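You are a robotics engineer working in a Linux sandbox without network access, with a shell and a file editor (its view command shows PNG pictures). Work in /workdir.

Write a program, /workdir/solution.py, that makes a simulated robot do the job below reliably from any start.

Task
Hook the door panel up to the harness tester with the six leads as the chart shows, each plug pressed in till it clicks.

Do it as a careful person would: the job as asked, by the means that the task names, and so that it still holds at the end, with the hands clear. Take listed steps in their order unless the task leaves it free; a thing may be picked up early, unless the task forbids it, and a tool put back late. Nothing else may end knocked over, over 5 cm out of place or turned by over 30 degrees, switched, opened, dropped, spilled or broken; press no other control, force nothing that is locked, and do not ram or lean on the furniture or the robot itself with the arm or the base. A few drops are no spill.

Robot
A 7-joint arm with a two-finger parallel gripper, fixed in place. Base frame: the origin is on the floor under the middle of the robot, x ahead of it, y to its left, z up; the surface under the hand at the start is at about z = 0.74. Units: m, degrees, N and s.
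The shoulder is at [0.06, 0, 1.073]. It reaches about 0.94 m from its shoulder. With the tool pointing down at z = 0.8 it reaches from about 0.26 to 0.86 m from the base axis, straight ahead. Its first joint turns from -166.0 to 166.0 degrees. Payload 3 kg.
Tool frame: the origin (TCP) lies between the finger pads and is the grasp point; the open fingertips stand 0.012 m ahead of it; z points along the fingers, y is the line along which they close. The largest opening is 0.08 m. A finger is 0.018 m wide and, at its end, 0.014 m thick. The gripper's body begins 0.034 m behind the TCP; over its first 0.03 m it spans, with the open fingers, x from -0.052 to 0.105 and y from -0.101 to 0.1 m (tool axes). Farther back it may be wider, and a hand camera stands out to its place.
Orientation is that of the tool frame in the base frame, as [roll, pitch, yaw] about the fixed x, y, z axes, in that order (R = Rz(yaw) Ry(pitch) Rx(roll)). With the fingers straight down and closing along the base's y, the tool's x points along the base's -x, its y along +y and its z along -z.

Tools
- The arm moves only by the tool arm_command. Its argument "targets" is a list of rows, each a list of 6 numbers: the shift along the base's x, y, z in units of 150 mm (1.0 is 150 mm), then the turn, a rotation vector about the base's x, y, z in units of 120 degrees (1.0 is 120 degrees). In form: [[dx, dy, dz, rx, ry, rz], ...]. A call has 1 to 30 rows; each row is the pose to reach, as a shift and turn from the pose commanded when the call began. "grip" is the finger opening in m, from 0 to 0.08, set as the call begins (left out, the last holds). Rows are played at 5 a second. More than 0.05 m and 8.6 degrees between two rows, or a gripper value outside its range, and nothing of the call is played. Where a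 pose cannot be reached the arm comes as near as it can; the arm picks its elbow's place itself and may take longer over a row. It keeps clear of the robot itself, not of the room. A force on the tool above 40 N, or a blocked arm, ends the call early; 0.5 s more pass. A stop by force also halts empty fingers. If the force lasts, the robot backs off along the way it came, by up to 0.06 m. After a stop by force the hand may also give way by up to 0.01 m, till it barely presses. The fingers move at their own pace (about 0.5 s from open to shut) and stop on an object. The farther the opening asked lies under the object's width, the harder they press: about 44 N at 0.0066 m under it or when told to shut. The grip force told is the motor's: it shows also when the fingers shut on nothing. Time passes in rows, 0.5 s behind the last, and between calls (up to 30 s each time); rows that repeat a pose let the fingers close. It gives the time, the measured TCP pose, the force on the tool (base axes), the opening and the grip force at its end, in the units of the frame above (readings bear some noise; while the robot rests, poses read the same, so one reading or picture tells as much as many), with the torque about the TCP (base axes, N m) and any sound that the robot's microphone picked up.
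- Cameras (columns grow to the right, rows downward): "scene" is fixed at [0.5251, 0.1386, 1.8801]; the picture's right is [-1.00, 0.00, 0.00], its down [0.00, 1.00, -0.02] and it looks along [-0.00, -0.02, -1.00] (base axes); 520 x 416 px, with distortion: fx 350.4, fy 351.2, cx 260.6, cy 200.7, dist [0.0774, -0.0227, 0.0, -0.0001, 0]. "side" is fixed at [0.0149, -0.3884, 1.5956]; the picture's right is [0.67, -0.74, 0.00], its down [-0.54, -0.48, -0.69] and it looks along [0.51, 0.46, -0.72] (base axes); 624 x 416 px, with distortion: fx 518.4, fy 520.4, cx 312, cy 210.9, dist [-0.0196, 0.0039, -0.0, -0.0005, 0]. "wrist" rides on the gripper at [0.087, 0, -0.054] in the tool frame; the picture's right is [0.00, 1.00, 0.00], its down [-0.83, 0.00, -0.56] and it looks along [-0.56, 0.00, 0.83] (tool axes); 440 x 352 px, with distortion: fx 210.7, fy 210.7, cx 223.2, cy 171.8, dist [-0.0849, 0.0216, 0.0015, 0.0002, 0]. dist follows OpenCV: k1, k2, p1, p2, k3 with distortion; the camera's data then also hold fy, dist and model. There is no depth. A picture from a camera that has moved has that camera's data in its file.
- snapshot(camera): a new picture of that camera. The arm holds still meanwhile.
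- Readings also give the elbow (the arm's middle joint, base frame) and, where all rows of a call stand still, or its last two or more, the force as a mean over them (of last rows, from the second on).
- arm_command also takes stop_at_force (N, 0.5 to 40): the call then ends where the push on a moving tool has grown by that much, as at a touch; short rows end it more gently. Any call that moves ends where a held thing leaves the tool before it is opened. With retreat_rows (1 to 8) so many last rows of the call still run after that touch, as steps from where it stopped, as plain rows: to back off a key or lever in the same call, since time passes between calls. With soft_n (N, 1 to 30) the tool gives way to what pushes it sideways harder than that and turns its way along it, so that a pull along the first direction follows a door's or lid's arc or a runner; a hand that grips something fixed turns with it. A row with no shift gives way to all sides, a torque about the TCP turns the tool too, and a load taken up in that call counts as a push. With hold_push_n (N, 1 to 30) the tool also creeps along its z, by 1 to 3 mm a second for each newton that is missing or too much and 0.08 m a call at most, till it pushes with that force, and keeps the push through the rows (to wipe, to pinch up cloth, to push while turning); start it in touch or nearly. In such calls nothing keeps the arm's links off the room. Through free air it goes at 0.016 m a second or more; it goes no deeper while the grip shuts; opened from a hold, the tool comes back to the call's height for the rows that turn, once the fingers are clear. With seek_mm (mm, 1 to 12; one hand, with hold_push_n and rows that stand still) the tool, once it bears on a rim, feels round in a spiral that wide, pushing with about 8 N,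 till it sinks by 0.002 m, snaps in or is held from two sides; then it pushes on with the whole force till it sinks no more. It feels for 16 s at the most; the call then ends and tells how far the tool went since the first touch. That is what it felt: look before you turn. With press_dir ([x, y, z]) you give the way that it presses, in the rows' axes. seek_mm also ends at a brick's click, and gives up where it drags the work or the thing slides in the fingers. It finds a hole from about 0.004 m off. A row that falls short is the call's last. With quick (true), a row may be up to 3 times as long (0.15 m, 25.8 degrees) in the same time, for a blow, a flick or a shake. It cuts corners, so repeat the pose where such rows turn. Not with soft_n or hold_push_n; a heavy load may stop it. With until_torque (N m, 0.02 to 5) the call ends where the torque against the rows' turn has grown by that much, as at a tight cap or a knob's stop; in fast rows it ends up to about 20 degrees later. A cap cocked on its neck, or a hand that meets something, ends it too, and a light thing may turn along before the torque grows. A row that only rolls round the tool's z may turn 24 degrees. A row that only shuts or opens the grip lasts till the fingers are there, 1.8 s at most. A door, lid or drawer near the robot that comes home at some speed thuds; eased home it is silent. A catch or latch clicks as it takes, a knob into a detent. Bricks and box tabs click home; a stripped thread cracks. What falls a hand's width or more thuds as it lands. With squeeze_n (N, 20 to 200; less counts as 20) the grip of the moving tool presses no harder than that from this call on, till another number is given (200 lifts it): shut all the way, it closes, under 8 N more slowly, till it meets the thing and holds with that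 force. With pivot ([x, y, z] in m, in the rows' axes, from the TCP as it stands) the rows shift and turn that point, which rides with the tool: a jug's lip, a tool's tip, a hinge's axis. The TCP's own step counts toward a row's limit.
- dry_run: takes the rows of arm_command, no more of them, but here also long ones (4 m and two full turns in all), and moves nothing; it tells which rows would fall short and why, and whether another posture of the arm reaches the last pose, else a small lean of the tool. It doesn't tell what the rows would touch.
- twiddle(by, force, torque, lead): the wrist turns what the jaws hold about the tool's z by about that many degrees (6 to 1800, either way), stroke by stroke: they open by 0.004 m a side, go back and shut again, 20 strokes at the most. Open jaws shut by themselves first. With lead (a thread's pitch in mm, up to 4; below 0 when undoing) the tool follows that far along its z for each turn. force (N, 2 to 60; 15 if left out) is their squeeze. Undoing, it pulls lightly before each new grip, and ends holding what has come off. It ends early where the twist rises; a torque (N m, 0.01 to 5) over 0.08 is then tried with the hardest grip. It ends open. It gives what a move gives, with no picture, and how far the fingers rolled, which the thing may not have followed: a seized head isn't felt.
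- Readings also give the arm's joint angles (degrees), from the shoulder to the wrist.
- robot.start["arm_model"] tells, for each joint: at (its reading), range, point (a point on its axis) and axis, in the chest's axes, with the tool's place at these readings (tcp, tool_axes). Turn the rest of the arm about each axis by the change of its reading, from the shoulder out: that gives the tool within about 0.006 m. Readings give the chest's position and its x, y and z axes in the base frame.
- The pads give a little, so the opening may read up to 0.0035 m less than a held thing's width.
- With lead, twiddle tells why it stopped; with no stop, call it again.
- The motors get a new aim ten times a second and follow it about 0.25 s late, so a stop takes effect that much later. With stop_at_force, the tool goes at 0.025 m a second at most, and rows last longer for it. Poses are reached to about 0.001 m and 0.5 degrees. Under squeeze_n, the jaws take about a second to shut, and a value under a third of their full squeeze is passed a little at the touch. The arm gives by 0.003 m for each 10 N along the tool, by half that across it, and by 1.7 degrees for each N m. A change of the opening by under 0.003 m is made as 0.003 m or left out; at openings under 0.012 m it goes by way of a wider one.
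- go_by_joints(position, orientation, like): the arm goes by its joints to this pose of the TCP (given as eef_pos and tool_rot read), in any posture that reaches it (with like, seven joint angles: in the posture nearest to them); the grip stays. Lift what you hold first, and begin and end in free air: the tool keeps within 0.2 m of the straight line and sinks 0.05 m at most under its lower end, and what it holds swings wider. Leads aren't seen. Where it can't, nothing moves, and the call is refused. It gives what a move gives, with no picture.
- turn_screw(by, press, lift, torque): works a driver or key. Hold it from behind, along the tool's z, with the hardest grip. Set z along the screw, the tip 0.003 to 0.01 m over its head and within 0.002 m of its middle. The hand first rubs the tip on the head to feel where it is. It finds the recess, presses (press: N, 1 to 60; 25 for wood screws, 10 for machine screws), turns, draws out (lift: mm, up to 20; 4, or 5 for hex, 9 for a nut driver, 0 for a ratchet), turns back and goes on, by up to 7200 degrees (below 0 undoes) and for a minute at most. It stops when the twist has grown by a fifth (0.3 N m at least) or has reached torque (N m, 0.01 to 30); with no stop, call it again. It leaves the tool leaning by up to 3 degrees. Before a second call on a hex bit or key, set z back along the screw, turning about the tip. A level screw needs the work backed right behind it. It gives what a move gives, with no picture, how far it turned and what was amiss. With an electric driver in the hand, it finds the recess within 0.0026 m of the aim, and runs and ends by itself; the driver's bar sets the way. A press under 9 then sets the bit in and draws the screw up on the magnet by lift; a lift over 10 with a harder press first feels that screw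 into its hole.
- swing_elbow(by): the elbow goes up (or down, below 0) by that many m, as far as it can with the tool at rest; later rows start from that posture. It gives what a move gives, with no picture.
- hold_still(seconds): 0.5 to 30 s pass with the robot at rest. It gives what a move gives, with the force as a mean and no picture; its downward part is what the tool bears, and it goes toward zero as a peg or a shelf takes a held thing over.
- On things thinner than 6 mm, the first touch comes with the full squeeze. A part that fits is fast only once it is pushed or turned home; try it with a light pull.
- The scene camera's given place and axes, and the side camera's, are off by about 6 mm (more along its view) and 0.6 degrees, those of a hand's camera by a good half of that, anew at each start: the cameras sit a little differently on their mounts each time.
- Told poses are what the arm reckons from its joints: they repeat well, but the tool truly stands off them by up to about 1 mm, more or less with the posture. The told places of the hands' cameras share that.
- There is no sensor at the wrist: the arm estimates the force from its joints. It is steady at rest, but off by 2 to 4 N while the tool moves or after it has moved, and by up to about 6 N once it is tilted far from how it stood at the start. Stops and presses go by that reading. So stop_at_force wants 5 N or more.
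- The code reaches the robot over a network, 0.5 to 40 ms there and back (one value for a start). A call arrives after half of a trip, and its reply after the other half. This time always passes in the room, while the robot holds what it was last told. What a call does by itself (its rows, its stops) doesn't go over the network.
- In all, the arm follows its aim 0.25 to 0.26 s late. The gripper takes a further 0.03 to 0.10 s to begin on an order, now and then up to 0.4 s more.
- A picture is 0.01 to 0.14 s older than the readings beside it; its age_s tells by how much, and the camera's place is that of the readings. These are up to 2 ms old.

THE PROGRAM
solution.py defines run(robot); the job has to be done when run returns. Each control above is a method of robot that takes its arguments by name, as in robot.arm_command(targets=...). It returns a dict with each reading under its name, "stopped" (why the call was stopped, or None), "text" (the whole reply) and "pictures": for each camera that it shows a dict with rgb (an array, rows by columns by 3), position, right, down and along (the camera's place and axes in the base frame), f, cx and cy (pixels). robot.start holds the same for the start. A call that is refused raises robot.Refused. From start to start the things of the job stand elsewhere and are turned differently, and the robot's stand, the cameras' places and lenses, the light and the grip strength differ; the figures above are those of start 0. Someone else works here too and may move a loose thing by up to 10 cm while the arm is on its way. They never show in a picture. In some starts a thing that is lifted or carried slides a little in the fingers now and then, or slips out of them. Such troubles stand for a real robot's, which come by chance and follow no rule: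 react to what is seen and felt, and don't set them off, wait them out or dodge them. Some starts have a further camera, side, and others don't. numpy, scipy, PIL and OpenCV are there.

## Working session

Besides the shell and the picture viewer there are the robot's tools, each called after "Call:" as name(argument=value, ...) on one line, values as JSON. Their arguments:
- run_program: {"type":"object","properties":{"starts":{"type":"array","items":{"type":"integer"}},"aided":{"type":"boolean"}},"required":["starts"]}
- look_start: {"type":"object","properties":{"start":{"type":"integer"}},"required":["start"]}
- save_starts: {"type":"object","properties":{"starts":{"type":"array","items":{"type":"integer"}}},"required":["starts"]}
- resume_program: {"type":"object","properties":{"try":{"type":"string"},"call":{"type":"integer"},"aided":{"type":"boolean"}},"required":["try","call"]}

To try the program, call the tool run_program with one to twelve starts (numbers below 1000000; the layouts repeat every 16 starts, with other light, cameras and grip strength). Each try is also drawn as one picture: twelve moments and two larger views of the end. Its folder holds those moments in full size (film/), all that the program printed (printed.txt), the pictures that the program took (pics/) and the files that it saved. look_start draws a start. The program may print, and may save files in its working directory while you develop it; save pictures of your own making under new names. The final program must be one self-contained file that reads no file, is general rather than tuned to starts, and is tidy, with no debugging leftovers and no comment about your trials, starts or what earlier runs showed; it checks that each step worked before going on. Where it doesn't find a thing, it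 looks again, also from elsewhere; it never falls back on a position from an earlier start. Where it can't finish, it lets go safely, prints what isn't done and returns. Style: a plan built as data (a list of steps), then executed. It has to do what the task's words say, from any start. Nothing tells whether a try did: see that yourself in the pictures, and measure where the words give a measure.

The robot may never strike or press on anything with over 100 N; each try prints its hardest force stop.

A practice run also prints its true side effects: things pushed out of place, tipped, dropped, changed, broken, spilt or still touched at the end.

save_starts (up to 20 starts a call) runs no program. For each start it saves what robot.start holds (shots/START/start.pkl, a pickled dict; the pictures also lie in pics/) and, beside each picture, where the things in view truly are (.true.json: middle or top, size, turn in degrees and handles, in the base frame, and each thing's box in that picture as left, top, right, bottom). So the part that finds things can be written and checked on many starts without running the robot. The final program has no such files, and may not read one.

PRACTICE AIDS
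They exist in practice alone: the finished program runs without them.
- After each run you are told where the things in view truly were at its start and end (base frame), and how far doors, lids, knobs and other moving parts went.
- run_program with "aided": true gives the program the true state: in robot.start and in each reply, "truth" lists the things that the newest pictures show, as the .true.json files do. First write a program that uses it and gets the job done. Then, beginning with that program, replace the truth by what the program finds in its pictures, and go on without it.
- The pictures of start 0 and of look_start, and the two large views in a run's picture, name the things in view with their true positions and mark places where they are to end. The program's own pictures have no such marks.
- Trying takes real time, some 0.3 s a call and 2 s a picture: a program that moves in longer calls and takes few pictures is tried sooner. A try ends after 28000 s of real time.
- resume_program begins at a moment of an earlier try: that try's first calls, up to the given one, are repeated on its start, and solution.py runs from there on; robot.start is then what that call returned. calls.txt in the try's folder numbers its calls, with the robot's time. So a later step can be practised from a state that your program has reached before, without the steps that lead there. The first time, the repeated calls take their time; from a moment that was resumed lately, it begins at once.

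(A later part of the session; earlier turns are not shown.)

View /workdir/v/show.png

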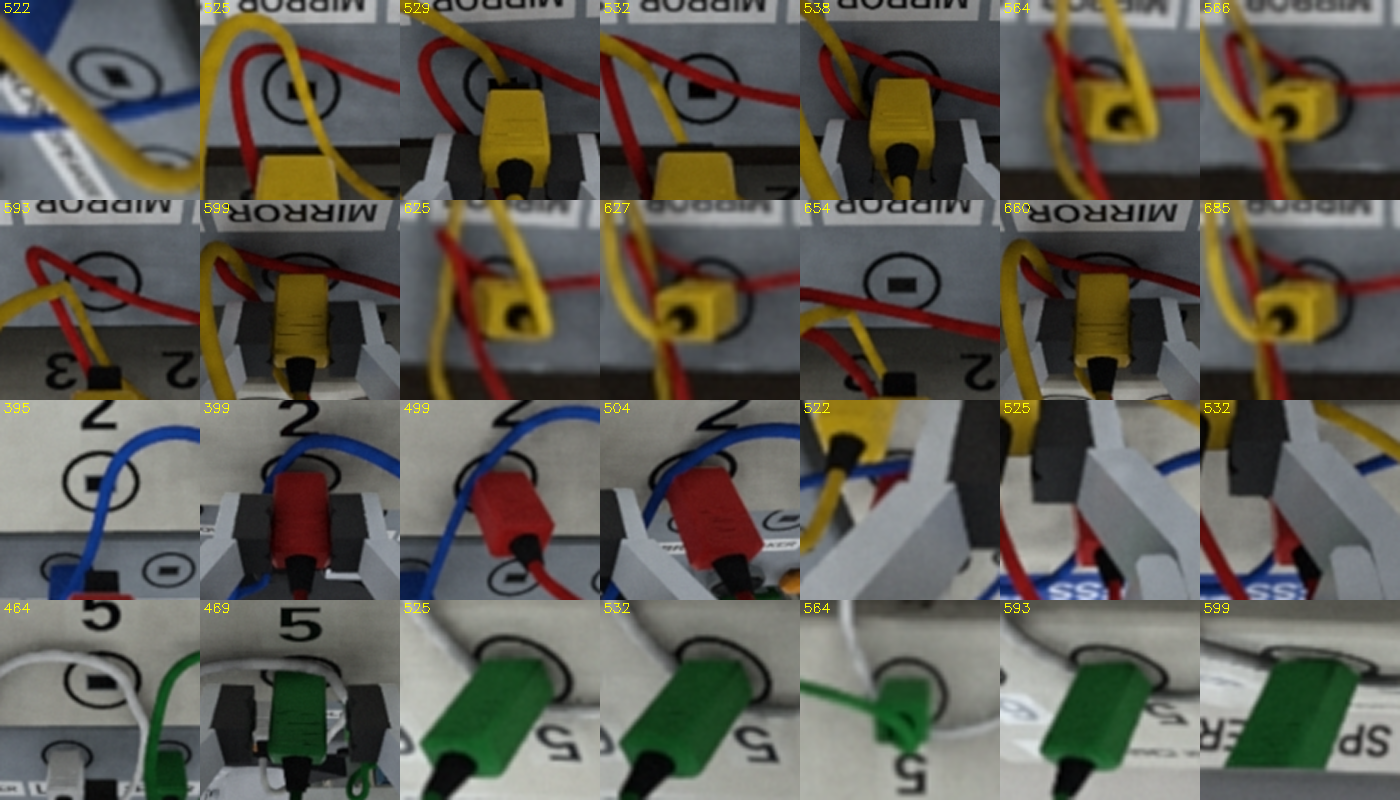

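```bash
cd /workdir && ls && wc -l src/*.py && cat src/a_base.py src/b_arm.py
```

```text
build.sh
dev.py
ed.py
endpics.py
geo.py
holdset.py
last.py
lib0.py
mont.py
mv.py
nn.sh
ns.sh
old_collect.py
ovl.py
pics
runs
shorts.py
shots
show.py
solution.py
src
src_v1
src_v2
start0
t_adj.py
t_boxmove.py
t_chart.py
t_chart0.py
t_col.py
t_depth.py
t_dim.py
t_dim2.py
t_hand.py
t_high.py
t_hold.py
t_hold2.py
t_insp.py
t_pinch.py
t_pitch.py
t_plug.py
t_press.py
t_rows.py
t_track.py
v
zoom.py
  199 src/a_base.py
  157 src/b_arm.py
   99 src/c_boxes.py
   83 src/d_chart.py
  224 src/e_plugs.py
  107 src/e_z_hold.py
  147 src/f_bench.py
  663 src/g_job.py
   53 src/h_plan.py
  119 src/z_dev.py
    1 src/zz_run.py
 1852 total
"""Hook the door panel up to the harness tester with six leads, as the chart shows."""
import collections
import itertools

import cv2
import numpy as np
from scipy.optimize import least_squares, linear_sum_assignment, minimize
from scipy.spatial.transform import Rotation

# Sizes of the parts, in m.
TABLE_Z = 0.74
PITCH = 0.056                       # from socket to socket
RING = 0.0145                       # radius of the dark ring round a socket
SOCKET_X = (np.arange(6) - 2.5) * PITCH
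BOX_END = 0.178                     # half length of either box
HEIGHT = {"tester": 0.060, "panel": 0.034}
DEPTH = {"tester": (-0.028, 0.086), "panel": (-0.108, 0.026)}   # about the socket row

X, Y, Z = np.eye(3)
DOWN = np.diag([-1.0, 1.0, -1.0])


class Trouble(Exception):
    """A step did not work; the message says what was seen or felt."""


# ---------------------------------------------------------------- geometry

def turn(axis, degrees):
    return Rotation.from_rotvec(np.asarray(axis, float) * degrees, degrees=True).as_matrix()


def frame(position=(0, 0, 0), rotation=np.eye(3)):
    pose = np.eye(4)
    pose[:3, :3], pose[:3, 3] = rotation, position
    return pose


def nudge(six):
    """The frame of a shift (m) and a rotation vector (rad)."""
    return frame(six[:3], cv2.Rodrigues(np.array(six[3:6], float))[0])


def apply(pose, points):
    return np.asarray(points, float) @ pose[:3, :3].T + pose[:3, 3]


def inverse(pose):
    return frame(-pose[:3, :3].T @ pose[:3, 3], pose[:3, :3].T)


def shifted(pose, by):
    return frame(pose[:3, 3] + by, pose[:3, :3])


def unit(vector):
    return vector / np.linalg.norm(vector)


def heading(vector):
    return np.degrees(np.arctan2(vector[1], vector[0]))


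def wrap(degrees, low=-180.0):
    return (degrees - low) % 360.0 + low


def angle_between(a, b):
    return np.degrees(np.arccos(np.clip(unit(a) @ unit(b), -1, 1)))


def hand(position, facing, tilt=0.0):
    """A tool pose whose camera looks toward the heading `facing`; tilt > 0 raises the camera."""
    return frame(position, turn(Z, facing) @ turn(Y, tilt) @ DOWN)


def plane_points(pose, xs, ys):
    """A grid of points in a frame's x-y plane, rows along ys."""
    x, y = np.meshgrid(xs, ys)
    return apply(pose, np.stack([x, y, np.zeros_like(x)], -1))


def climb(merit, start, spread, rounds, count, keep):
    """The values near start that have the most merit, by sampling ever closer round the best."""
    random = np.random.default_rng(0)
    mean, shape = np.array(start, float), np.diag(np.square(spread))
    best = mean
    for _ in range(rounds):
        values = random.multivariate_normal(mean, shape, count)
        values[:2] = mean, best
        elite = values[np.argsort(-merit(values))[:keep]]
        best, shape = elite[0], 0.3 * shape + 0.7 * (elite - mean).T @ (elite - mean) / keep
        mean = elite.mean(0)
    return best


# ---------------------------------------------------------------- pictures

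class Picture:
    """A picture with its camera model; `mount` corrects the camera's told place."""

    def __init__(self, data, mount=np.eye(4)):
        self.rgb = np.asarray(data["rgb"], np.float32)
        self.grey = self.rgb.mean(2)
        axes = Rotation.from_matrix(np.array([data["right"], data["down"], data["along"]]).T)
        self.told = frame(data["position"], axes.as_matrix())
        self.pose = self.told @ mount
        self.focal = np.array([data["f"], data.get("fy", data["f"])])
        self.centre = np.array([data["cx"], data["cy"]])
        self.dist = np.array(data.get("dist", np.zeros(5)), float)

    def project(self, points, pose=None):
        local = apply(inverse(self.pose if pose is None else pose), points)
        depth = np.maximum(local[..., 2], 1e-3)
        x, y = np.clip(local[..., 0] / depth, -9, 9), np.clip(local[..., 1] / depth, -9, 9)
        k1, k2, p1, p2, k3 = self.dist
        r2 = np.minimum(x * x + y * y, 3.0)
        radial = 1 + r2 * (k1 + r2 * (k2 + r2 * k3))
        u = x * radial + 2 * p1 * x * y + p2 * (r2 + 2 * x * x)
        v = y * radial + 2 * p2 * x * y + p1 * (r2 + 2 * y * y)
        return np.stack([u, v], -1) * self.focal + self.centre

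    def rays(self, pixels):
        matrix = np.array([[self.focal[0], 0, self.centre[0]],
                           [0, self.focal[1], self.centre[1]], [0, 0, 1]])
        flat = cv2.undistortPointsIter(np.array(pixels, float).reshape(-1, 1, 2), matrix,
                                       self.dist, None, None, (3, 20, 1e-9)).reshape(-1, 2)
        rays = np.c_[flat, np.ones(len(flat))] @ self.pose[:3, :3].T
        return rays / np.linalg.norm(rays, axis=1, keepdims=True)

    def on_level(self, pixels, z):
        """Where the pixels' rays meet a level plane; rays that miss it end far away."""
        eye, rays = self.pose[:3, 3], self.rays(pixels)
        return eye + rays * (z - eye[2]) / np.minimum(rays[:, 2:], -1e-3)

    def sample(self, image, points, outside=0.0):
        """An image of this picture's size, read where a 2-D array of points shows."""
        pixels = self.project(points).astype(np.float32)
        return cv2.remap(image, pixels[..., 0], pixels[..., 1], cv2.INTER_LINEAR,
                         borderValue=(outside,) * 3)


# ---------------------------------------------------------------- the two boxes

class Box:
    """A box with six sockets. Its frame: on the top amid the row, x to the right, y away."""

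    def __init__(self, name, x, y, z, yaw):
        self.name = name
        self.place = np.array([x, y, z, yaw], float)
        self.face = None                                        # the print on its top

    @property
    def pose(self):
        return frame(self.place[:3], turn(Z, self.place[3]))

    @property
    def sockets(self):
        return apply(self.pose, np.outer(SOCKET_X, X))

    @property
    def away(self):
        return self.place[3] + 90


def ring_pattern(step, blur, reach):
    """How a socket looks from above: a dark ring round a dark hole."""
    count = int(round(reach / step))
    fine = (np.arange((2 * count + 1) * 5) - (5 * count + 2)) * step / 5
    radius = np.hypot(*np.meshgrid(fine, fine))
    light = 1.0 - (np.abs(radius - RING + 0.0008) < 0.0009) - (radius < 0.0048)
    light = cv2.GaussianBlur(light.astype(np.float32), (0, 0), blur / step * 5)
    return np.ascontiguousarray(light[2::5, 2::5])


def socket_rows(picture, name):
    """Rows of six sockets at the height of the named box, best first, as (score, Box, light)."""
    step, z = 0.002, TABLE_Z + HEIGHT[name]
    xs, ys = np.arange(0.1, 0.9, step), np.arange(-0.7, 0.7, step)
    top = picture.sample(picture.grey, plane_points(frame(Z * z), xs, ys))
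    pixel = (picture.pose[2, 3] - z) / picture.focal[0]
    pattern = ring_pattern(step, 0.7 * pixel, 0.018)
    half = len(pattern) // 2
    padded = cv2.copyMakeBorder(top, half, half, half, half, cv2.BORDER_REPLICATE)
    match = cv2.matchTemplate(padded, pattern, cv2.TM_CCOEFF_NORMED)
    mean = cv2.blur(top, (15, 15))
    match[cv2.blur(top * top, (15, 15)) - mean ** 2 < (0.06 * mean) ** 2 + 4] = 0
    peaks = np.argwhere((match == cv2.dilate(match, np.ones((9, 9)))) & (match > 0.4))
    peaks = peaks[np.argsort(-match[tuple(peaks.T)])[:80]]
    near = cv2.dilate(match, np.ones((3, 3)))
    rows = []
    for a, b in itertools.combinations(peaks, 2):
        if abs(np.linalg.norm(a - b) * step / (5 * PITCH) - 1) < 0.03:
            cells = tuple(np.rint(np.linspace(a, b, 6)).astype(int).T)
            middle = np.array([xs[0], ys[0]]) + (a + b)[::-1] / 2 * step
            yaw = wrap(heading((b - a)[::-1]) - heading(middle), -180) % 180 - 180 + heading(middle)
            score = (near[cells].mean() + near[cells].min()) / 2
            rows.append((score, Box(name, *middle, z, yaw), np.median(mean[cells])))
    return sorted(rows, key=lambda row: -row[0])


# ---------------------------------------------------------------- the arm

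class Arm:
    """Moves the tool and keeps the newest readings."""

    def __init__(self, robot):
        self.robot, self.state = robot, robot.start
        self.model = robot.start["arm_model"]
        self.chest = frame(robot.start["chest position"], np.array(robot.start["chest axes"]).T)
        self.correction = np.eye(4)
        self.clicked, self.pops = False, 0                      # plugs heard going home and coming out
        self.told_mount = inverse(self.pose) @ Picture(robot.start["pictures"]["wrist"]).told

    @property
    def pose(self):
        rotation = Rotation.from_euler("xyz", self.state["tool_rot"], degrees=True)
        return frame(self.state["eef_pos"], rotation.as_matrix())

    @property
    def position(self):
        return self.pose[:3, 3]

    @property
    def opening(self):
        return self.state["opening"]

    def snap(self, camera="wrist"):
        data = self.robot.snapshot(camera=camera)["pictures"][camera]
        return Picture(data, self.correction if camera == "wrist" else np.eye(4))

    def viewpoint(self, target, distance, facing, tilt):
        """The tool pose that has the target in the clear part of the hand's picture."""
        camera = hand((0, 0, 0), facing, tilt) @ self.told_mount
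        return hand(target - apply(camera, unit(Z - 0.2 * Y) * distance), facing, tilt)

    def forward(self, joints):
        """The tool pose at these joint angles, and its Jacobian."""
        pose, axes, points = self.chest, [], []
        for axis, point, change in zip(self.model["axis"], self.model["point"],
                                       joints - np.array(self.model["at"])):
            axes.append(pose[:3, :3] @ axis)
            points.append(apply(pose, point))
            spin = cv2.Rodrigues(np.radians(change) * np.array(axis))[0]
            pose = pose @ frame(point - spin @ point, spin)
        pose = pose @ frame(self.model["tcp"], np.array(self.model["tool_axes"]).T)
        return pose, np.vstack([np.cross(axes, pose[:3, 3] - np.array(points)).T, np.transpose(axes)])

    def posture(self, pose):
        """Joint angles for a pose with the elbow up, or None where there are none."""
        azimuth, facing, _ = self.parts(pose)
        joints = np.array([azimuth, 20, 0, 115, 0, 45, azimuth - facing])
        for _ in range(30):
            now, jacobian = self.forward(joints)
            error = np.r_[pose[:3, 3] - now[:3, 3],
                          cv2.Rodrigues(pose[:3, :3] @ now[:3, :3].T)[0].ravel()]
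            if np.abs(error).max() < 1e-3:
                low, high = np.array(self.model["range"]).T
                return joints if np.all((joints > low + 4) & (joints < high - 4)) else None
            scaled = jacobian * [1, 1, 0.5, 1, 0.5, 1, 1]
            step = scaled.T @ np.linalg.solve(scaled @ scaled.T + 1e-4 * np.eye(6), error)
            step = np.degrees(step) * [1, 1, 0.5, 1, 0.5, 1, 1]
            joints = joints + step * min(1.0, 20 / np.abs(step).max())
        return None

    def strain(self, pose):
        """How awkward a pose is for the arm: 0 is easy, infinite is out of reach."""
        joints = self.posture(pose)
        if joints is None:
            return np.inf
        excess = [abs(joints[4]) - 50, abs(joints[6] + 45) - 140, 40 - joints[3], joints[3] - 148, 20 - joints[5]]
        return np.maximum(excess, 0) @ (1, 1, 1, 2.5, 2.5) / 30

    def at_height(self, pose, z):
        """The pose at another height, drawn in where the arm is too short for it."""
        pose = shifted(pose, Z * (z - pose[2, 3]))
        arm = apply(pose, Z * -0.21) - apply(self.chest, self.model["point"][1])
        level = arm * (1, 1, 0)
        return shifted(pose, -unit(level) * max(np.linalg.norm(level) - np.sqrt(0.775 ** 2 - 1.2 * arm[2] ** 2), 0))

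    @staticmethod
    def parts(pose):
        """A pose's azimuth, its facing within the wrist's range, and its lean."""
        azimuth = heading(pose[:3, 3])
        upright = Rotation.from_matrix(pose[:3, :3] @ DOWN)
        _, _, z, w = upright.as_quat()
        facing = wrap(2 * np.degrees(np.arctan2(z, w)), azimuth - 135)
        lean = (Rotation.from_matrix(turn(Z, -facing)) * upright).as_rotvec(degrees=True)
        return azimuth, facing, lean

    def line(self, start, goal, step=0.04):
        """Poses from start to goal that turn the way the wrist can."""
        (_, facing0, lean0), (_, facing1, lean1) = self.parts(start), self.parts(goal)
        swing = np.hypot(facing1 - facing0, np.linalg.norm(lean1 - lean0))
        count = int(max(np.linalg.norm(goal[:3, 3] - start[:3, 3]) / step, swing / 7.5)) + 1
        return [frame(start[:3, 3] + share * (goal[:3, 3] - start[:3, 3]),
                      turn(Z, facing0 + share * (facing1 - facing0))
                      @ turn(lean0 + share * (lean1 - lean0), 1.0) @ DOWN)
                for share in np.arange(1, count + 1) / count]

    def across(self, start, goal, z, step):
        """Poses from above start to above goal at this height, all within reach."""
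        first = self.at_height(start, z)
        return [first] + [self.at_height(pose, z) for pose in self.line(first, self.at_height(goal, z), step)]

    def play(self, poses, **options):
        """Run through the poses; returns why the arm stopped early, or None."""
        while poses:
            start, rows = self.pose, []
            for pose in poses[:30]:
                spin = Rotation.from_matrix(pose[:3, :3] @ start[:3, :3].T).as_rotvec(degrees=True)
                if np.linalg.norm(spin) > 165 and rows:
                    break
                rows.append([*((pose[:3, 3] - start[:3, 3]) / 0.15).tolist(), *(spin / 120).tolist()])
            self.state = self.robot.arm_command(targets=rows, **options)
            self.clicked |= any(word in str(self.state.get("heard")) for word in ("snap", "click"))
            self.pops += str(self.state.get("heard")).count("pop")
            poses = poses[len(rows):]
            if self.state["stopped"]:
                return self.state["stopped"]
            if poses and np.linalg.norm(self.position - start[:3, 3] - np.array(rows[-1][:3]) * 0.15) > 0.006:
                return "fell short"
        return None

    def go(self, *goals, step=0.04, **options):
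        poses, start = [], self.pose
        for goal in goals:
            poses += self.line(start, goal, step)
            start = goal
        return self.play(poses, **options)

    def touch(self, *goals, step=0.04, force=10):
        """A slow move that ends at a touch; returns whether it arrived."""
        self.go(*goals, step=step, stop_at_force=force)
        return np.linalg.norm(self.position - goals[-1][:3, 3]) < 0.004

    def press(self, force, rows=5, **options):
        """Push straight down from where the tool stands."""
        self.play([self.pose] * rows, hold_push_n=force, press_dir=[0, 0, -1], **options)

    def ease(self):
        """Take the load off a tool that presses down."""
        push = self.state["contact_force"][2]
        if push > 6:
            self.play([shifted(self.pose, Z * 0.0003 * push)] * 2)

    @property
    def twisted(self):
        """Whether the shoulder has wandered off its plain posture."""
        return abs(self.state["joint angles"][2]) > 25

    def untwist(self, pose):
        """Take up the plain posture at a pose high in free air."""
        self.state = self.robot.go_by_joints(
            position=pose[:3, 3].tolist(), like=self.posture(pose).tolist(),
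            orientation=Rotation.from_matrix(pose[:3, :3]).as_euler("xyz", degrees=True).tolist())
```

```bash
cd /workdir && cat src/g_job.py
```

```text
# ---------------------------------------------------------------- the job

CRUISE_Z = TABLE_Z + 0.26           # the tool passes over the plugged leads at this height
SNAG_Z = TABLE_Z + 0.19             # below this the hand can be caught in them
HANG_Z = TABLE_Z + CABLE + 0.05     # a lead hangs clear of the table from this height
HANG_OFF = 0.05                     # and this far behind the held plug
UPRIGHT = 4.0                       # a plug is stood up to this angle from the fingers' line
SLANT = 30.0                        # and can be plugged in up to this one
LIGHT_GRIP, FIRM_GRIP = 20, 200
LIGHT_PUSH, FIRM_PUSH = 12, 28
FINGERTIP = 0.013                   # ahead of the tool's origin
PROUD = 0.0013                      # a plug that stands higher than this is not home


def cheapest(options, extra):
    """The best of some (cost, thing), where extra(thing) is a further cost that is slow to find."""
    best = (np.inf, None)
    for cost, thing in sorted(options, key=lambda option: option[0]):
        if cost >= best[0]:
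            break
        best = min(best, (cost + extra(thing), thing), key=lambda option: option[0])
    return best[1]


def backed(pose, by):
    """A tool pose drawn back along its fingers."""
    return pose @ frame(Z * -by)


def is_plug(opening):
    return THICK - 0.002 < opening < WIDE + 0.0012


class Job:
    """The robot's actions, and what it has learnt about the bench."""

    def __init__(self, robot):
        self.robot, self.arm = robot, Arm(robot)
        self.bench = self.balance = self.wiring = None
        self.lead = self.hold = None                            # the colour in work, and its plug in the fingers
        self.last_seen = {}                                     # colour -> where a loose plug lay
        self.views = []                                         # the newest pair of views
        self.attempt = 0                                        # how often the present step has failed
        self.tried = []                                         # the grasps tried on a plug as it lies now
        self.entered = set()                                    # the sockets that a plug has been brought to
        self.unsure = set()                                     # those where it may be standing loose

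    # ------------------------------------------------------------ moving and looking

    def move(self, *goals, **options):
        """A move through free air."""
        why = self.arm.go(*goals, **options)
        if why:
            raise Trouble(f"the arm stopped: {why}")
        if np.linalg.norm(self.arm.position - goals[-1][:3, 3]) > 0.006:
            raise Trouble("the arm fell short")

    def travel(self, goal, **options):
        """Up, across and down to the goal with an empty hand."""
        start = self.arm.pose
        floor = max(start[2, 3], goal[2, 3])
        for z in (floor, max(floor, CRUISE_Z), max(floor, CRUISE_Z + 0.1)):
            above = self.arm.across(start, goal, z, 0.035)
            if not self.bench or all(self.bench.is_free(pose, 0.015) for pose in above[1:]):
                break
        self.move(*above, goal, goal, **options)

    def park(self):
        """Take the hand high above the bench, with the arm in its plain posture."""
        azimuth = heading(self.bench.top[:3, 3] if self.bench else self.arm.position)
        home = hand(turn(Z, azimuth) @ (0.56, 0, TABLE_Z + 0.41), azimuth)
        try:
            self.travel(home)
        except Trouble:
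            if self.arm.state["stopped"] or not self.arm.twisted:
                raise
        if self.arm.twisted:
            self.arm.untwist(home)

    def snap(self):
        """A picture from the hand; it also keeps the boxes' places up to date."""
        picture = self.arm.snap()
        for box in self.bench.boxes:
            follow(picture, box)
        return picture

    def view(self):
        view = View(self.snap(), self.balance)
        self.bench.mask(view)
        pose, half = self.arm.pose, self.arm.opening / 2
        view.blank(apply(pose, block((-0.03, -0.1, -0.05), (0.027, 0.1, -0.033))), [view.open])
        for side in (-1, 1):
            finger = taper(-0.034, (0.012, 0.014), 0.013, (0.010, 0.008)) + Y * (half + 0.0075)
            finger[0::2, 1] += 0.006
            view.blank(apply(pose, finger * (1, side, 1)), [view.open])
        return view

    def look_at(self, target, distance, turned=0, tilt=15):
        """Two views of a place on the table, from points well apart."""
        options = []
        for facing, less, further in itertools.product((0, -40, 40, 80, -80), range(0, tilt + 16, 15),
                                                       (0, 0.04, 0.08, 0.14)):
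            centre = self.arm.viewpoint(target, distance + further, heading(target) + facing, tilt - less)
            pair = [shifted(centre, centre[:3, 1] * side * 0.3 * distance) for side in (-1, 1)]
            options.append((abs(facing - turned) / 80 + less / 40 + further * 12, pair))

        def extra(pair):
            free = all(self.bench.is_free(pose, 0.02) for pose in pair)
            return sum(map(self.arm.strain, pair)) if free else np.inf

        pair = cheapest(options, extra)
        if pair is None:
            raise Trouble("there is no place to look from")
        self.views = []
        for pose in sorted(pair, key=lambda pose: np.linalg.norm(pose[:3, 3] - self.arm.position)):
            self.travel(pose, grip=0.08)
            self.views.append(self.view())
        self.bench.note_litter(self.views)

    # ------------------------------------------------------------ getting to know the bench

    def rough_boxes(self):
        """Find both boxes: where the fixed cameras show a row of sockets, else all round."""
        places = [(box.place[:3], box.away) for data in self.robot.start["pictures"].values()
                  for score, box, _ in socket_rows(Picture(data), "tester")[:2] if score > 0.7]
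        places = places[:2] + [(apply(frame(Z * TABLE_Z, turn(Z, a)), X * 0.58), a) for a in (0, 40, -40, 75, -75)]
        for place, away in places[self.attempt:]:
            self.travel(self.arm.viewpoint(place, 0.36, away, 15), grip=0.08)
            picture = self.arm.snap()
            boxes = find_boxes(picture)
            if boxes:
                return picture, boxes
        raise Trouble("the tester and the panel were not found")

    def survey(self):
        """Measure the boxes, the hand camera's mounting and the chart's place; read the chart."""
        overview, (tester, panel) = self.rough_boxes()
        gap, pictures = (tester.place[:3] + panel.place[:3]) / 2, [overview]
        for along, facing, tilt in ((0, 165, 12), (-0.03, 80, 0), (0, 0, 0), (0.03, -65, 22)):
            self.travel(self.arm.viewpoint(gap + tester.pose[:3, 0] * along, 0.21, tester.away + facing, tilt))
            pictures.append(self.arm.snap())
        self.travel(self.arm.viewpoint(apply(panel.pose, Y * -0.03), 0.2, panel.away, 20))
        labels = self.arm.snap()
        pictures.append(labels)
        self.arm.correction = adjust(pictures, (tester, panel))
        for box in (tester, panel):
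            prints = np.ma.masked_invalid([top_print(picture, box) for picture in pictures])
            box.face = np.float32(np.ma.median(prints, 0).filled(0))
        paper = labels.sample(labels.rgb, plane_points(panel.pose, np.arange(-0.16, 0.16, 0.001),
                                                       np.arange(-0.04, -0.027, 0.001))).reshape(-1, 3)
        white = paper[paper.sum(1) > np.percentile(paper.sum(1), 70)].mean(0)
        self.balance = white.mean() / white
        for along in (0, -0.1, 0.1):
            self.travel(self.arm.viewpoint(apply(tester.pose, (along, 0.23, 0.1)), 0.34, tester.away, -25))
            try:
                sheet = self.arm.snap()
                chart = find_chart(sheet, tester)
                self.wiring = read_chart(sheet, chart, labels, panel)
                self.bench = Bench(tester, panel, chart)
                return
            except Trouble as trouble:
                print(f"{trouble}; looking from elsewhere")
        raise Trouble("the chart could not be read")

    def loose_plugs(self, colour, around, reach):
        """The unplugged plugs of this colour in the newest views."""
        seated = [box.sockets[index] + Z * LONG / 2 for box, index in self.bench.sockets_of(colour)]
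        plugs = [pose for _, pose in find_plugs(self.views, colour, around, reach)
                 if all(np.linalg.norm(pose[:3, 3] - place) > 0.025 for place in seated)][:2 - len(seated)]
        if plugs:
            self.last_seen[colour] = np.mean([pose[:3, 3] for pose in plugs
                                              if np.linalg.norm((pose - plugs[0])[:3, 3]) < 0.12], 0)
        return plugs

    def scan_table(self):
        """Note where the leads lie."""
        for side in (1, -1):
            place = apply(self.bench.top, (0.3 * side, 0.07, 0))
            self.look_at(place, 0.36)
            for colour, _, _ in self.wiring:
                if colour not in self.last_seen:
                    self.loose_plugs(colour, place, 0.27)

    def locate(self):
        """Look for the lead's loose plugs: where they were, then all over the table."""
        places = [apply(self.bench.top, (x, y, 0)) for x, y in
                  ((-0.3, 0.07), (0.3, 0.07), (0, 0.03), (-0.45, 0), (0.45, 0), (-0.25, 0.2), (0.25, 0.2))]
        if self.lead in self.last_seen:
            places.sort(key=lambda place: np.linalg.norm(place - self.last_seen[self.lead]))
            places.insert(0, None)
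        turned = (0, 40, -40, 80)[self.attempt % 4]
        for place in places:
            try:
                if place is not None:
                    self.look_at(place, 0.36, turned)
                    if not self.loose_plugs(self.lead, place, 0.27):
                        continue
                for _ in range(2):
                    place = self.last_seen[self.lead]
                    self.look_at(place, 0.23, turned)
                    plugs = self.loose_plugs(self.lead, place, 0.15)
                    if not plugs or np.linalg.norm(self.last_seen[self.lead] - place) < 0.06:
                        break
                if plugs:
                    return plugs
            except Trouble as trouble:
                print(f"{trouble}; looking from elsewhere")
        raise Trouble(f"no loose {self.lead} plug was found")

    # ------------------------------------------------------------ picking a plug up

    def set_on(self, pose, opening, floor, clutter):
        """A grasp raised until the fingers clear the floor, and its cost by what lies there or failed there."""
        fingers = apply(pose, finger_points(opening))
        rise = max(floor - fingers[:, 2].min(), 0)
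        pose, fingers = shifted(pose, Z * rise), fingers + Z * rise
        low = fingers[fingers[:, 2] < floor + 0.014][None]
        crowd = np.min([picture.sample(mask, low) for picture, mask in clutter], 0).sum() if low.size else 0
        again = sum(np.exp(-np.linalg.norm((pose - other)[:3, 3]) / 0.02 - np.linalg.norm((pose - other)[:3, :3]))
                    for other in self.tried)
        return pose, crowd / 8 + rise * 60 + 1.5 * again

    def awkwardness(self, pose, opening):
        """The cost of coming down to a grasp, by the room and the strain; infinite where it cannot be done."""
        room = min(self.bench.room(backed(pose, by), opening) for by in (0.003, 0.05))
        if room < 0.003:
            return np.inf
        return max(0.01 - room, 0) * 50 + max(self.arm.strain(pose), self.arm.strain(backed(pose, 0.05)))

    def grasps(self, plug, narrow_cost):
        """Ways to take a plug, as (cost, (tool pose, hold, opening, plug))."""
        clutter = [(view.picture, view.clutter()) for view in self.views]
        floor = self.bench.floor(plug[:3, 3]) + 0.002
        for wide, flip, angle, roll, skew in itertools.product(
                (True, False), (0, 180), range(-90, 91, 10), (0, -12, 12, -22, 22, -34, 34), (0, -14, 14)):
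            hold = Hold((0.002 * np.sign(angle), 0, 0.004) + turn(Y, angle)[:, 2] * 0.003, angle, wide)
            pose = (plug @ frame(rotation=turn(Z, flip + roll)) @ inverse(hold.pose)
                    @ frame(rotation=turn(Z, skew)))
            lean = angle_between(pose[:3, 2], -Z)
            if lean > 42:
                continue
            opening = hold.width + 0.009 + 0.0002 * abs(roll) + 0.0004 * abs(skew)
            pose, cost = self.set_on(pose, opening, floor, clutter)
            hold.middle = apply(inverse(pose), plug[:3, 3]) * (1, 0, 1)
            cost += (max(abs(angle) - 15, 0) / 50 + (abs(roll) / 20) ** 2 + abs(skew) / 14 + lean / 150
                     + 1.2 * (angle < 0) + narrow_cost * (not wide) + 250 * max(hold.middle[2] - 0.0135, 0))
            if hold.middle[2] < 0.0175:
                yield cost, (pose, hold, opening, plug)

    def best_grasp(self, plugs, box, index):
        """The best way to take one of the plugs for this socket, or None where the hand has no room."""
        narrow = self.insertion(Hold((-0.005, 0, 0.012), UPRIGHT + 6, False), box, index, box.place[:3])
        options = [option for plug in plugs for option in self.grasps(plug, 4.0 * (narrow is None))]
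        return cheapest(options, lambda grasp: self.awkwardness(grasp[0], grasp[2]))

    def come_round(self, pose, hold, opening):
        """Bring the open fingers round a plug: from above or, if something lies beside it, along its length."""
        above = backed(pose, 0.025)
        self.move(above)
        if self.arm.touch(pose):
            return
        for way in np.array((-0.03, 0.03)) * hold.side:
            aside = unit(pose[:3, 0] * (1, 1, 0)) * way
            if self.awkwardness(shifted(pose, aside), opening) < np.inf:
                self.move(backed(self.arm.pose, 0.015), shifted(above, aside), step=0.015)
                if self.arm.touch(shifted(pose, aside)) and self.arm.touch(pose):
                    return
        raise Trouble("something was in the way")

    def pick(self, grasp, plugs):
        pose, hold, opening, plug = grasp
        self.tried.append(pose)
        for x, y, _ in apply(inverse(pose), [other[:3, 3] for other in plugs]):
            if abs(x) < 0.025 and 0.02 < abs(y) < opening / 2 + 0.025:
                pose = pose @ frame(Y * -np.copysign(0.002, y))
        self.travel(backed(pose, 0.05), grip=opening)
        score, seen = PlugFit([self.view()], self.lead).near(plug)
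        if score < 0.3 or np.linalg.norm((seen - plug)[:3, 3]) > 0.007:
            raise Trouble("the plug is no longer where it lay")
        self.come_round(seen @ inverse(plug) @ pose, hold, opening)
        self.arm.play([self.arm.pose], grip=0.0, squeeze_n=LIGHT_GRIP)
        width = self.arm.opening
        if not THICK - 0.002 < width < np.hypot(THICK, WIDE) + 0.001:
            raise Trouble(f"the fingers closed to {width:.4f} m, which is no plug")
< truncated lines 287-382 >
..., outward * 0.004), shifted(self.arm.pose, outward * 0.015 + Z * 0.04), step=0.02)
        self.measure()

    # ------------------------------------------------------------ carrying a lead

    def carry(self, goal, z):
        """Take the held plug over to a goal at about this height, as far as its lead allows."""
        start, anchor = self.arm.pose, self.bench.anchor(self.lead)
        for z in (max(z, goal[2, 3]), max(CRUISE_Z, goal[2, 3])):
            across = self.arm.across(start, goal, z, 0.025)
            if min(self.bench.room(pose, WIDE) for pose in across) > 0.01:
                break
        if anchor is not None:
            leash = CABLE - 0.085 - abs(self.hold.middle[0])
            for pose in across:
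                apart = np.linalg.norm((pose[:3, 3] - anchor)[:2])
                top = anchor[2] + np.sqrt(max(leash ** 2 - apart ** 2, 0))
                pose[2, 3] = min(z, max(top, min(start[2, 3], goal[2, 3])))
        self.move(*across, goal, step=0.03)

    def lay_tail(self, place, goal):
        """Lift a free lead clear, lay its hanging end at a place, and come down to the goal."""
        start = self.arm.pose
        over = frame(place + unit(goal[:3, 0] * (1, 1, 0)) * HANG_OFF * self.hold.side, goal[:3, :3])
        z = HANG_Z + 0.17 * (np.linalg.norm((start - over)[:2, 3]) > 0.25)
        self.move(self.arm.at_height(start, HANG_Z), *self.arm.across(start, over, z, 0.027), step=0.03)
        way = goal[:3, 3] - over[:3, 3]
        level = unit(way * (1, 1, 0))
        arc = [shifted(over, radius * (level * np.cos(a) + Z * np.sin(a)))
               for a, radius in zip(np.linspace(np.pi / 2, np.arctan2(way[2], way @ level), 12),
                                    np.linspace(CABLE - 0.06, np.linalg.norm(way), 12))]
        self.move(*(self.arm.at_height(pose, pose[2, 3]) for pose in arc), goal, step=0.025)

    def put_down(self):
        """Lay the held plug on a clear part of the table, away from where it lay."""
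        sockets, shunned = self.bench.sockets_of(self.lead), self.tried[-1][:3, 3] * (1, 1, 0) + Z * TABLE_Z
        if sockets:
            place = self.bench.tail_place(*sockets[0], [self.lead], shunned)[1]
            nose = heading(place - self.bench.anchor(self.lead))
        else:
            place = self.bench.lead_place(self.arm.position, [self.lead], shunned)[1]
            nose = heading(-self.bench.outward(place))
        topple, options = not self.hold.wide and abs(self.hold.angle) < SLANT, []
        for swing, lean in itertools.product(range(-135, 181, 45), (30, 15, 0)):
            tilt = np.clip(90 - abs(self.hold.angle), 0, lean) * self.hold.side
            facing, cost = nose + swing + 180 * (self.hold.side > 0), abs(swing) / 90 - abs(tilt) / 60
            if topple:
                facing, tilt, cost = nose + swing, -self.hold.angle, abs(abs(swing) - 90) / 30
            options.append((cost, hand(place + Z * (0.05 + 0.011 * topple), facing, tilt) @ frame(-self.hold.middle)))
        goal = cheapest(options, lambda pose: self.awkwardness(shifted(pose, Z * -0.035), 0.03))
        if goal is None:
            goal = hand(place + Z * 0.06, heading(place))
        if sockets:
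            self.carry(goal, CRUISE_Z)
        else:
            self.lay_tail(place + self.bench.outward(place) * 0.14, goal)
        self.last_seen[self.lead], self.tried = place, []
        self.arm.touch(shifted(goal, Z * -0.035))
        if topple:
            self.release()
            way = self.arm.pose[:3, 1] * -np.sign(self.arm.pose[:3, 1] @ turn(Z, nose)[:, 0])
            self.arm.touch(shifted(self.arm.pose, way * 0.025))

    def release(self):
        """Open the fingers a little."""
        if self.arm.opening < WIDE + 0.003 or self.hold:
            self.arm.play([self.arm.pose], grip=max(self.arm.opening, THICK) + 0.012)
        self.hold = None

    def let_go(self):
        """Open the fingers and raise the hand upright, turning it free of any cable that it catches."""
        self.release()
        clear, facing = backed(self.arm.pose, 0.035), self.arm.parts(self.arm.pose)[1]
        for swing, force in ((0, 8), (45, 8), (-45, 8), (0, 25)):
            if self.arm.position[2] > SNAG_Z - 0.01:
                break
            high = self.arm.at_height(hand(clear[:3, 3], facing + swing), max(clear[2, 3], SNAG_Z))
            self.arm.touch(*[clear] * int(self.arm.position[2] < clear[2, 3]), high, force=force)
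        if self.arm.position[2] < CRUISE_Z:
            self.arm.go(self.arm.at_height(self.arm.pose, CRUISE_Z))

    def recover(self):
        """Get the hand empty and clear after a step that failed."""
        self.arm.ease()
        if self.hold and self.arm.opening > 0.0008:
            try:
                self.put_down()
            except Trouble as trouble:
                print(f"while putting the lead down: {trouble}")
        if self.hold and self.tried:
            self.last_seen[self.lead], self.tried = np.r_[self.arm.position[:2], TABLE_Z], []
        self.let_go()
        if self.arm.twisted:
            self.park()

    # ------------------------------------------------------------ plugging in

    def insertion(self, hold, box, index, toward):
        """The tool pose with the plug's tip at the socket's mouth, or None where there is no room."""
        options, near = [], np.linalg.norm(self.arm.position - box.sockets[index]) < 0.11
        for facing in box.away + np.array((0, 180) if hold.wide else (90, -90)):
            pose = hand(box.sockets[index], facing, -hold.angle) @ frame(-hold.tip)
            if abs(hold.angle) < SLANT and self.bench.room(shifted(pose, -Z * 0.005), hold.width) > 0:
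                tail = turn(Z, facing)[:, 0] * hold.side
                swing = abs(self.arm.parts(pose)[1] - self.arm.parts(self.arm.pose)[1])
                options.append((swing / (30 if near else 250) - 0.3 * tail @ unit(toward - pose[:3, 3]), pose))
        return cheapest(options, self.entanglement)

    def entanglement(self, pose):
        """The cost of a pose at a socket: the arm's strain, and more if the camera is among plugged leads."""
        camera = (pose @ self.arm.told_mount)[:3, 3]
        among = any(np.linalg.norm((box.sockets[index] - camera)[:2]) < 0.06 for box, index in self.bench.seated)
        return self.arm.strain(pose) + 1.0 * among

    def fetch(self, box, index):
        """Take a loose plug of the lead, stand it up and bring it over the socket."""
        plugs = self.locate()
        grasp = None if self.tried and self.attempt % 3 == 2 else self.best_grasp(plugs, box, index)
        if grasp is None:
            self.pinch(plugs[0])
            raise Trouble("the plug has to be laid elsewhere first")
        self.pick(grasp, plugs)
        toward = self.slack_side(box, index)
        for enough in (SLANT - 10, SLANT - 3, SLANT - 3):
            if abs(self.hold.angle) > enough:
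                self.stand_up()
        pose = self.insertion(self.hold, box, index, toward)
        if pose is None or self.hold.overlap < 5:
            raise Trouble("held like this, the plug cannot go into its socket")
        if self.bench.sockets_of(self.lead):
            self.carry(shifted(pose, Z * 0.045), CRUISE_Z - 0.02)
        else:
            self.last_seen[self.lead] = toward
            self.lay_tail(toward + unit(toward - box.sockets[index]) * (0.02, 0.02, 0), shifted(pose, Z * 0.045))

    def slack_side(self, box, index):
        """Where the lead runs to from this socket: its plugged end, or a resting place for its loose one."""
        anchor = self.bench.anchor(self.lead)
        return self.bench.tail_place(box, index, [self.lead])[1] if anchor is None else anchor

    def aim(self, box, index):
        """From above the socket: the tool pose at its mouth, by a fresh look at the plug and the socket."""
        for _ in range(3):
            picture = self.measure()
            pose = self.insertion(self.hold, box, index, self.slack_side(box, index))
            if pose is None:
                raise Trouble("the plug has turned in the fingers")
            if np.linalg.norm((pose - self.arm.pose)[:2, 3]) < 0.015:
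                return shifted(pose, socket_offset(picture, box, index))
            self.carry(shifted(pose, Z * 0.045), self.arm.position[2] + 0.04)
        raise Trouble("the socket or the plug does not stay put")

    def sweep(self, pose):
        """Brush cables away from a socket with the plug's nose, by a spiral just above it."""
        spiral = [shifted(pose, turn(Z, angle) @ (min(0.003 + angle / 40000, 0.013), 0, 0.0015))
                  for angle in range(0, 781, 30)]
        self.arm.touch(*spiral)
        self.arm.touch(shifted(self.arm.pose, Z * 0.005), shifted(pose, Z * 0.006))

    def enter(self, box, index):
        """From above the socket: aim, feel for the hole and press the plug in, gently if it is held by its edge."""
        firm = self.hold.overlap > 35
        self.arm.play([self.arm.pose] * 2, grip=0.0, squeeze_n=FIRM_GRIP if firm else LIGHT_GRIP)
        for _ in range(3):
            pose = self.aim(box, index)
            self.move(shifted(pose, Z * 0.035), shifted(pose, Z * 0.02), step=0.015)
            if (box, index) in self.entered:
                self.sweep(pose)
            self.entered.add((box, index))
            self.unsure.add((box, index))
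            self.arm.clicked = False
            self.arm.touch(shifted(pose, Z * 0.002))
            self.arm.press(FIRM_PUSH if firm else LIGHT_PUSH, seek_mm=4)
            if self.arm.clicked:
                return
            self.measure(beyond=5)
            if box.place[2] - apply(self.arm.pose, self.hold.tip)[2] > 0.004:
                return
            self.arm.ease()
            self.move(shifted(self.arm.pose, Z * 0.015), shifted(pose, Z * 0.045), step=0.01)
        raise Trouble("the plug did not go into its socket")

    def over(self, box, index, height):
        """The upright tool pose nearest the present one that is square to a socket, its fingertips this high."""
        facing = box.away + 90 * np.round((self.arm.parts(self.arm.pose)[1] - box.away) / 90)
        return hand(box.sockets[index] + Z * (height + FINGERTIP), facing)

    def looks_home(self, box, index):
        """Whether the plug between the open fingers is seen to sit right down on its socket."""
        picture, seat = self.snap(), self.over(box, index, LONG / 2 - FINGERTIP)
        wide = abs(seat[:3, 1] @ box.pose[:3, 0]) > 0.7
        match, rise = fit_rise(picture, shifted(seat, socket_offset(picture, box, index)), self.lead, self.balance, wide)
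        return match > 0.2 and rise < PROUD

    def feel_rise(self, box, index):
        """Come down lightly on the shoulders of a plug in this socket; how high it stands, or None for no plug."""
        if self.arm.touch(self.over(box, index, LONG - 0.008), step=0.001, force=5):
            return None
        return self.arm.position[2] - self.over(box, index, LONG)[2, 3]

    def thumb(self, box, index):
        """Press on the shoulders of a plug that stands in this socket; how high it stands then, or None for no plug."""
        self.move(self.over(box, index, LONG + 0.013), step=0.01)
        self.arm.play([self.arm.pose] * 2, grip=0.0095)
        rise = self.feel_rise(box, index)
        for presses in range(4):
            if rise is None or rise < PROUD and (presses or self.arm.clicked):
                break
            self.arm.press(FIRM_PUSH, rows=8)
            self.arm.ease()
            self.move(shifted(self.arm.pose, Z * 0.004))
            rise = self.feel_rise(box, index)
        self.move(shifted(self.arm.pose, Z * 0.004))
        self.release()
        return rise

    def revisit(self, box, index):
        """Come over a socket with an empty hand and press on the plug there; returns as `thumb` does."""
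        self.look_at(box.sockets[index], 0.3)
        pose = cheapest([(0, hand(box.sockets[index] + Z * 0.06, box.away + turned)) for turned in (0, 180)],
                        self.entanglement)
        if pose is None:
            raise Trouble("the socket is out of reach")
        self.travel(pose, grip=0.03)
        self.arm.clicked = False
        return self.thumb(box, index)

    def draw_out(self, box, index):
        """Take hold of the plug that stands in this socket and lift it out."""
        hold, pops = Hold((-0.002, 0, 0.009), UPRIGHT + 6, True), self.arm.pops
        pose = self.insertion(hold, box, index, self.slack_side(box, index))
        if pose is None or not self.arm.touch(shifted(pose, Z * 0.015), shifted(pose, Z * -0.007)):
            raise Trouble("something was in the way")
        self.arm.play([self.arm.pose], grip=0.0, squeeze_n=FIRM_GRIP)
        self.hold = hold
        self.move(shifted(pose, Z * 0.01), shifted(pose, Z * 0.045), step=0.005)
        self.arm.pops = pops

    def plug_in(self, colour, box, index):
        """Get a plug of this lead into the socket, pressed right home."""
        self.lead = colour
        if self.arm.twisted:
            self.park()
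        rise = self.revisit(box, index) if (box, index) in self.unsure else None
        if rise is None:
            if (box, index) in self.unsure:
                self.unsure.remove((box, index))
                self.let_go()
            self.fetch(box, index)
        elif rise > PROUD:
            self.draw_out(box, index)
        if self.hold:
            self.enter(box, index)
            self.release()
            rise = 0 if self.arm.clicked and self.looks_home(box, index) else self.thumb(box, index)
            if rise is None or rise > PROUD:
                raise Trouble("the plug has not gone home")
        self.bench.seated[box, index] = colour
        self.bench.litter.pop(colour, None)
        self.let_go()

    def inspect(self):
        """Look over the sockets, and feel them if more plugs were heard to come out than are seen missing."""
        middle = (self.bench.tester.place[:3] + self.bench.panel.place[:3]) / 2
        for side in (-1, 1):
            self.look_at(middle + self.bench.top[:3, 0] * 0.08 * side, 0.27)
            for box, index in list(self.bench.seated):
                if SOCKET_X[index] * side > 0 and is_empty(self.views, self.bench.seated[box, index], box.sockets[index]):
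                    self.note_loose(box, index)
        if self.arm.pops > 0:
            for box, index in list(self.bench.seated):
                rise = self.revisit(box, index)
                self.let_go()
                if rise is None or rise > PROUD:
                    self.note_loose(box, index)
        self.arm.pops = 0

    def note_loose(self, box, index):
        colour = self.bench.seated.pop((box, index))
        print(f"the {colour} plug has come out of {box.name} socket {index + 1}")
        self.last_seen[colour] = box.sockets[index]
        self.arm.pops -= 1
```

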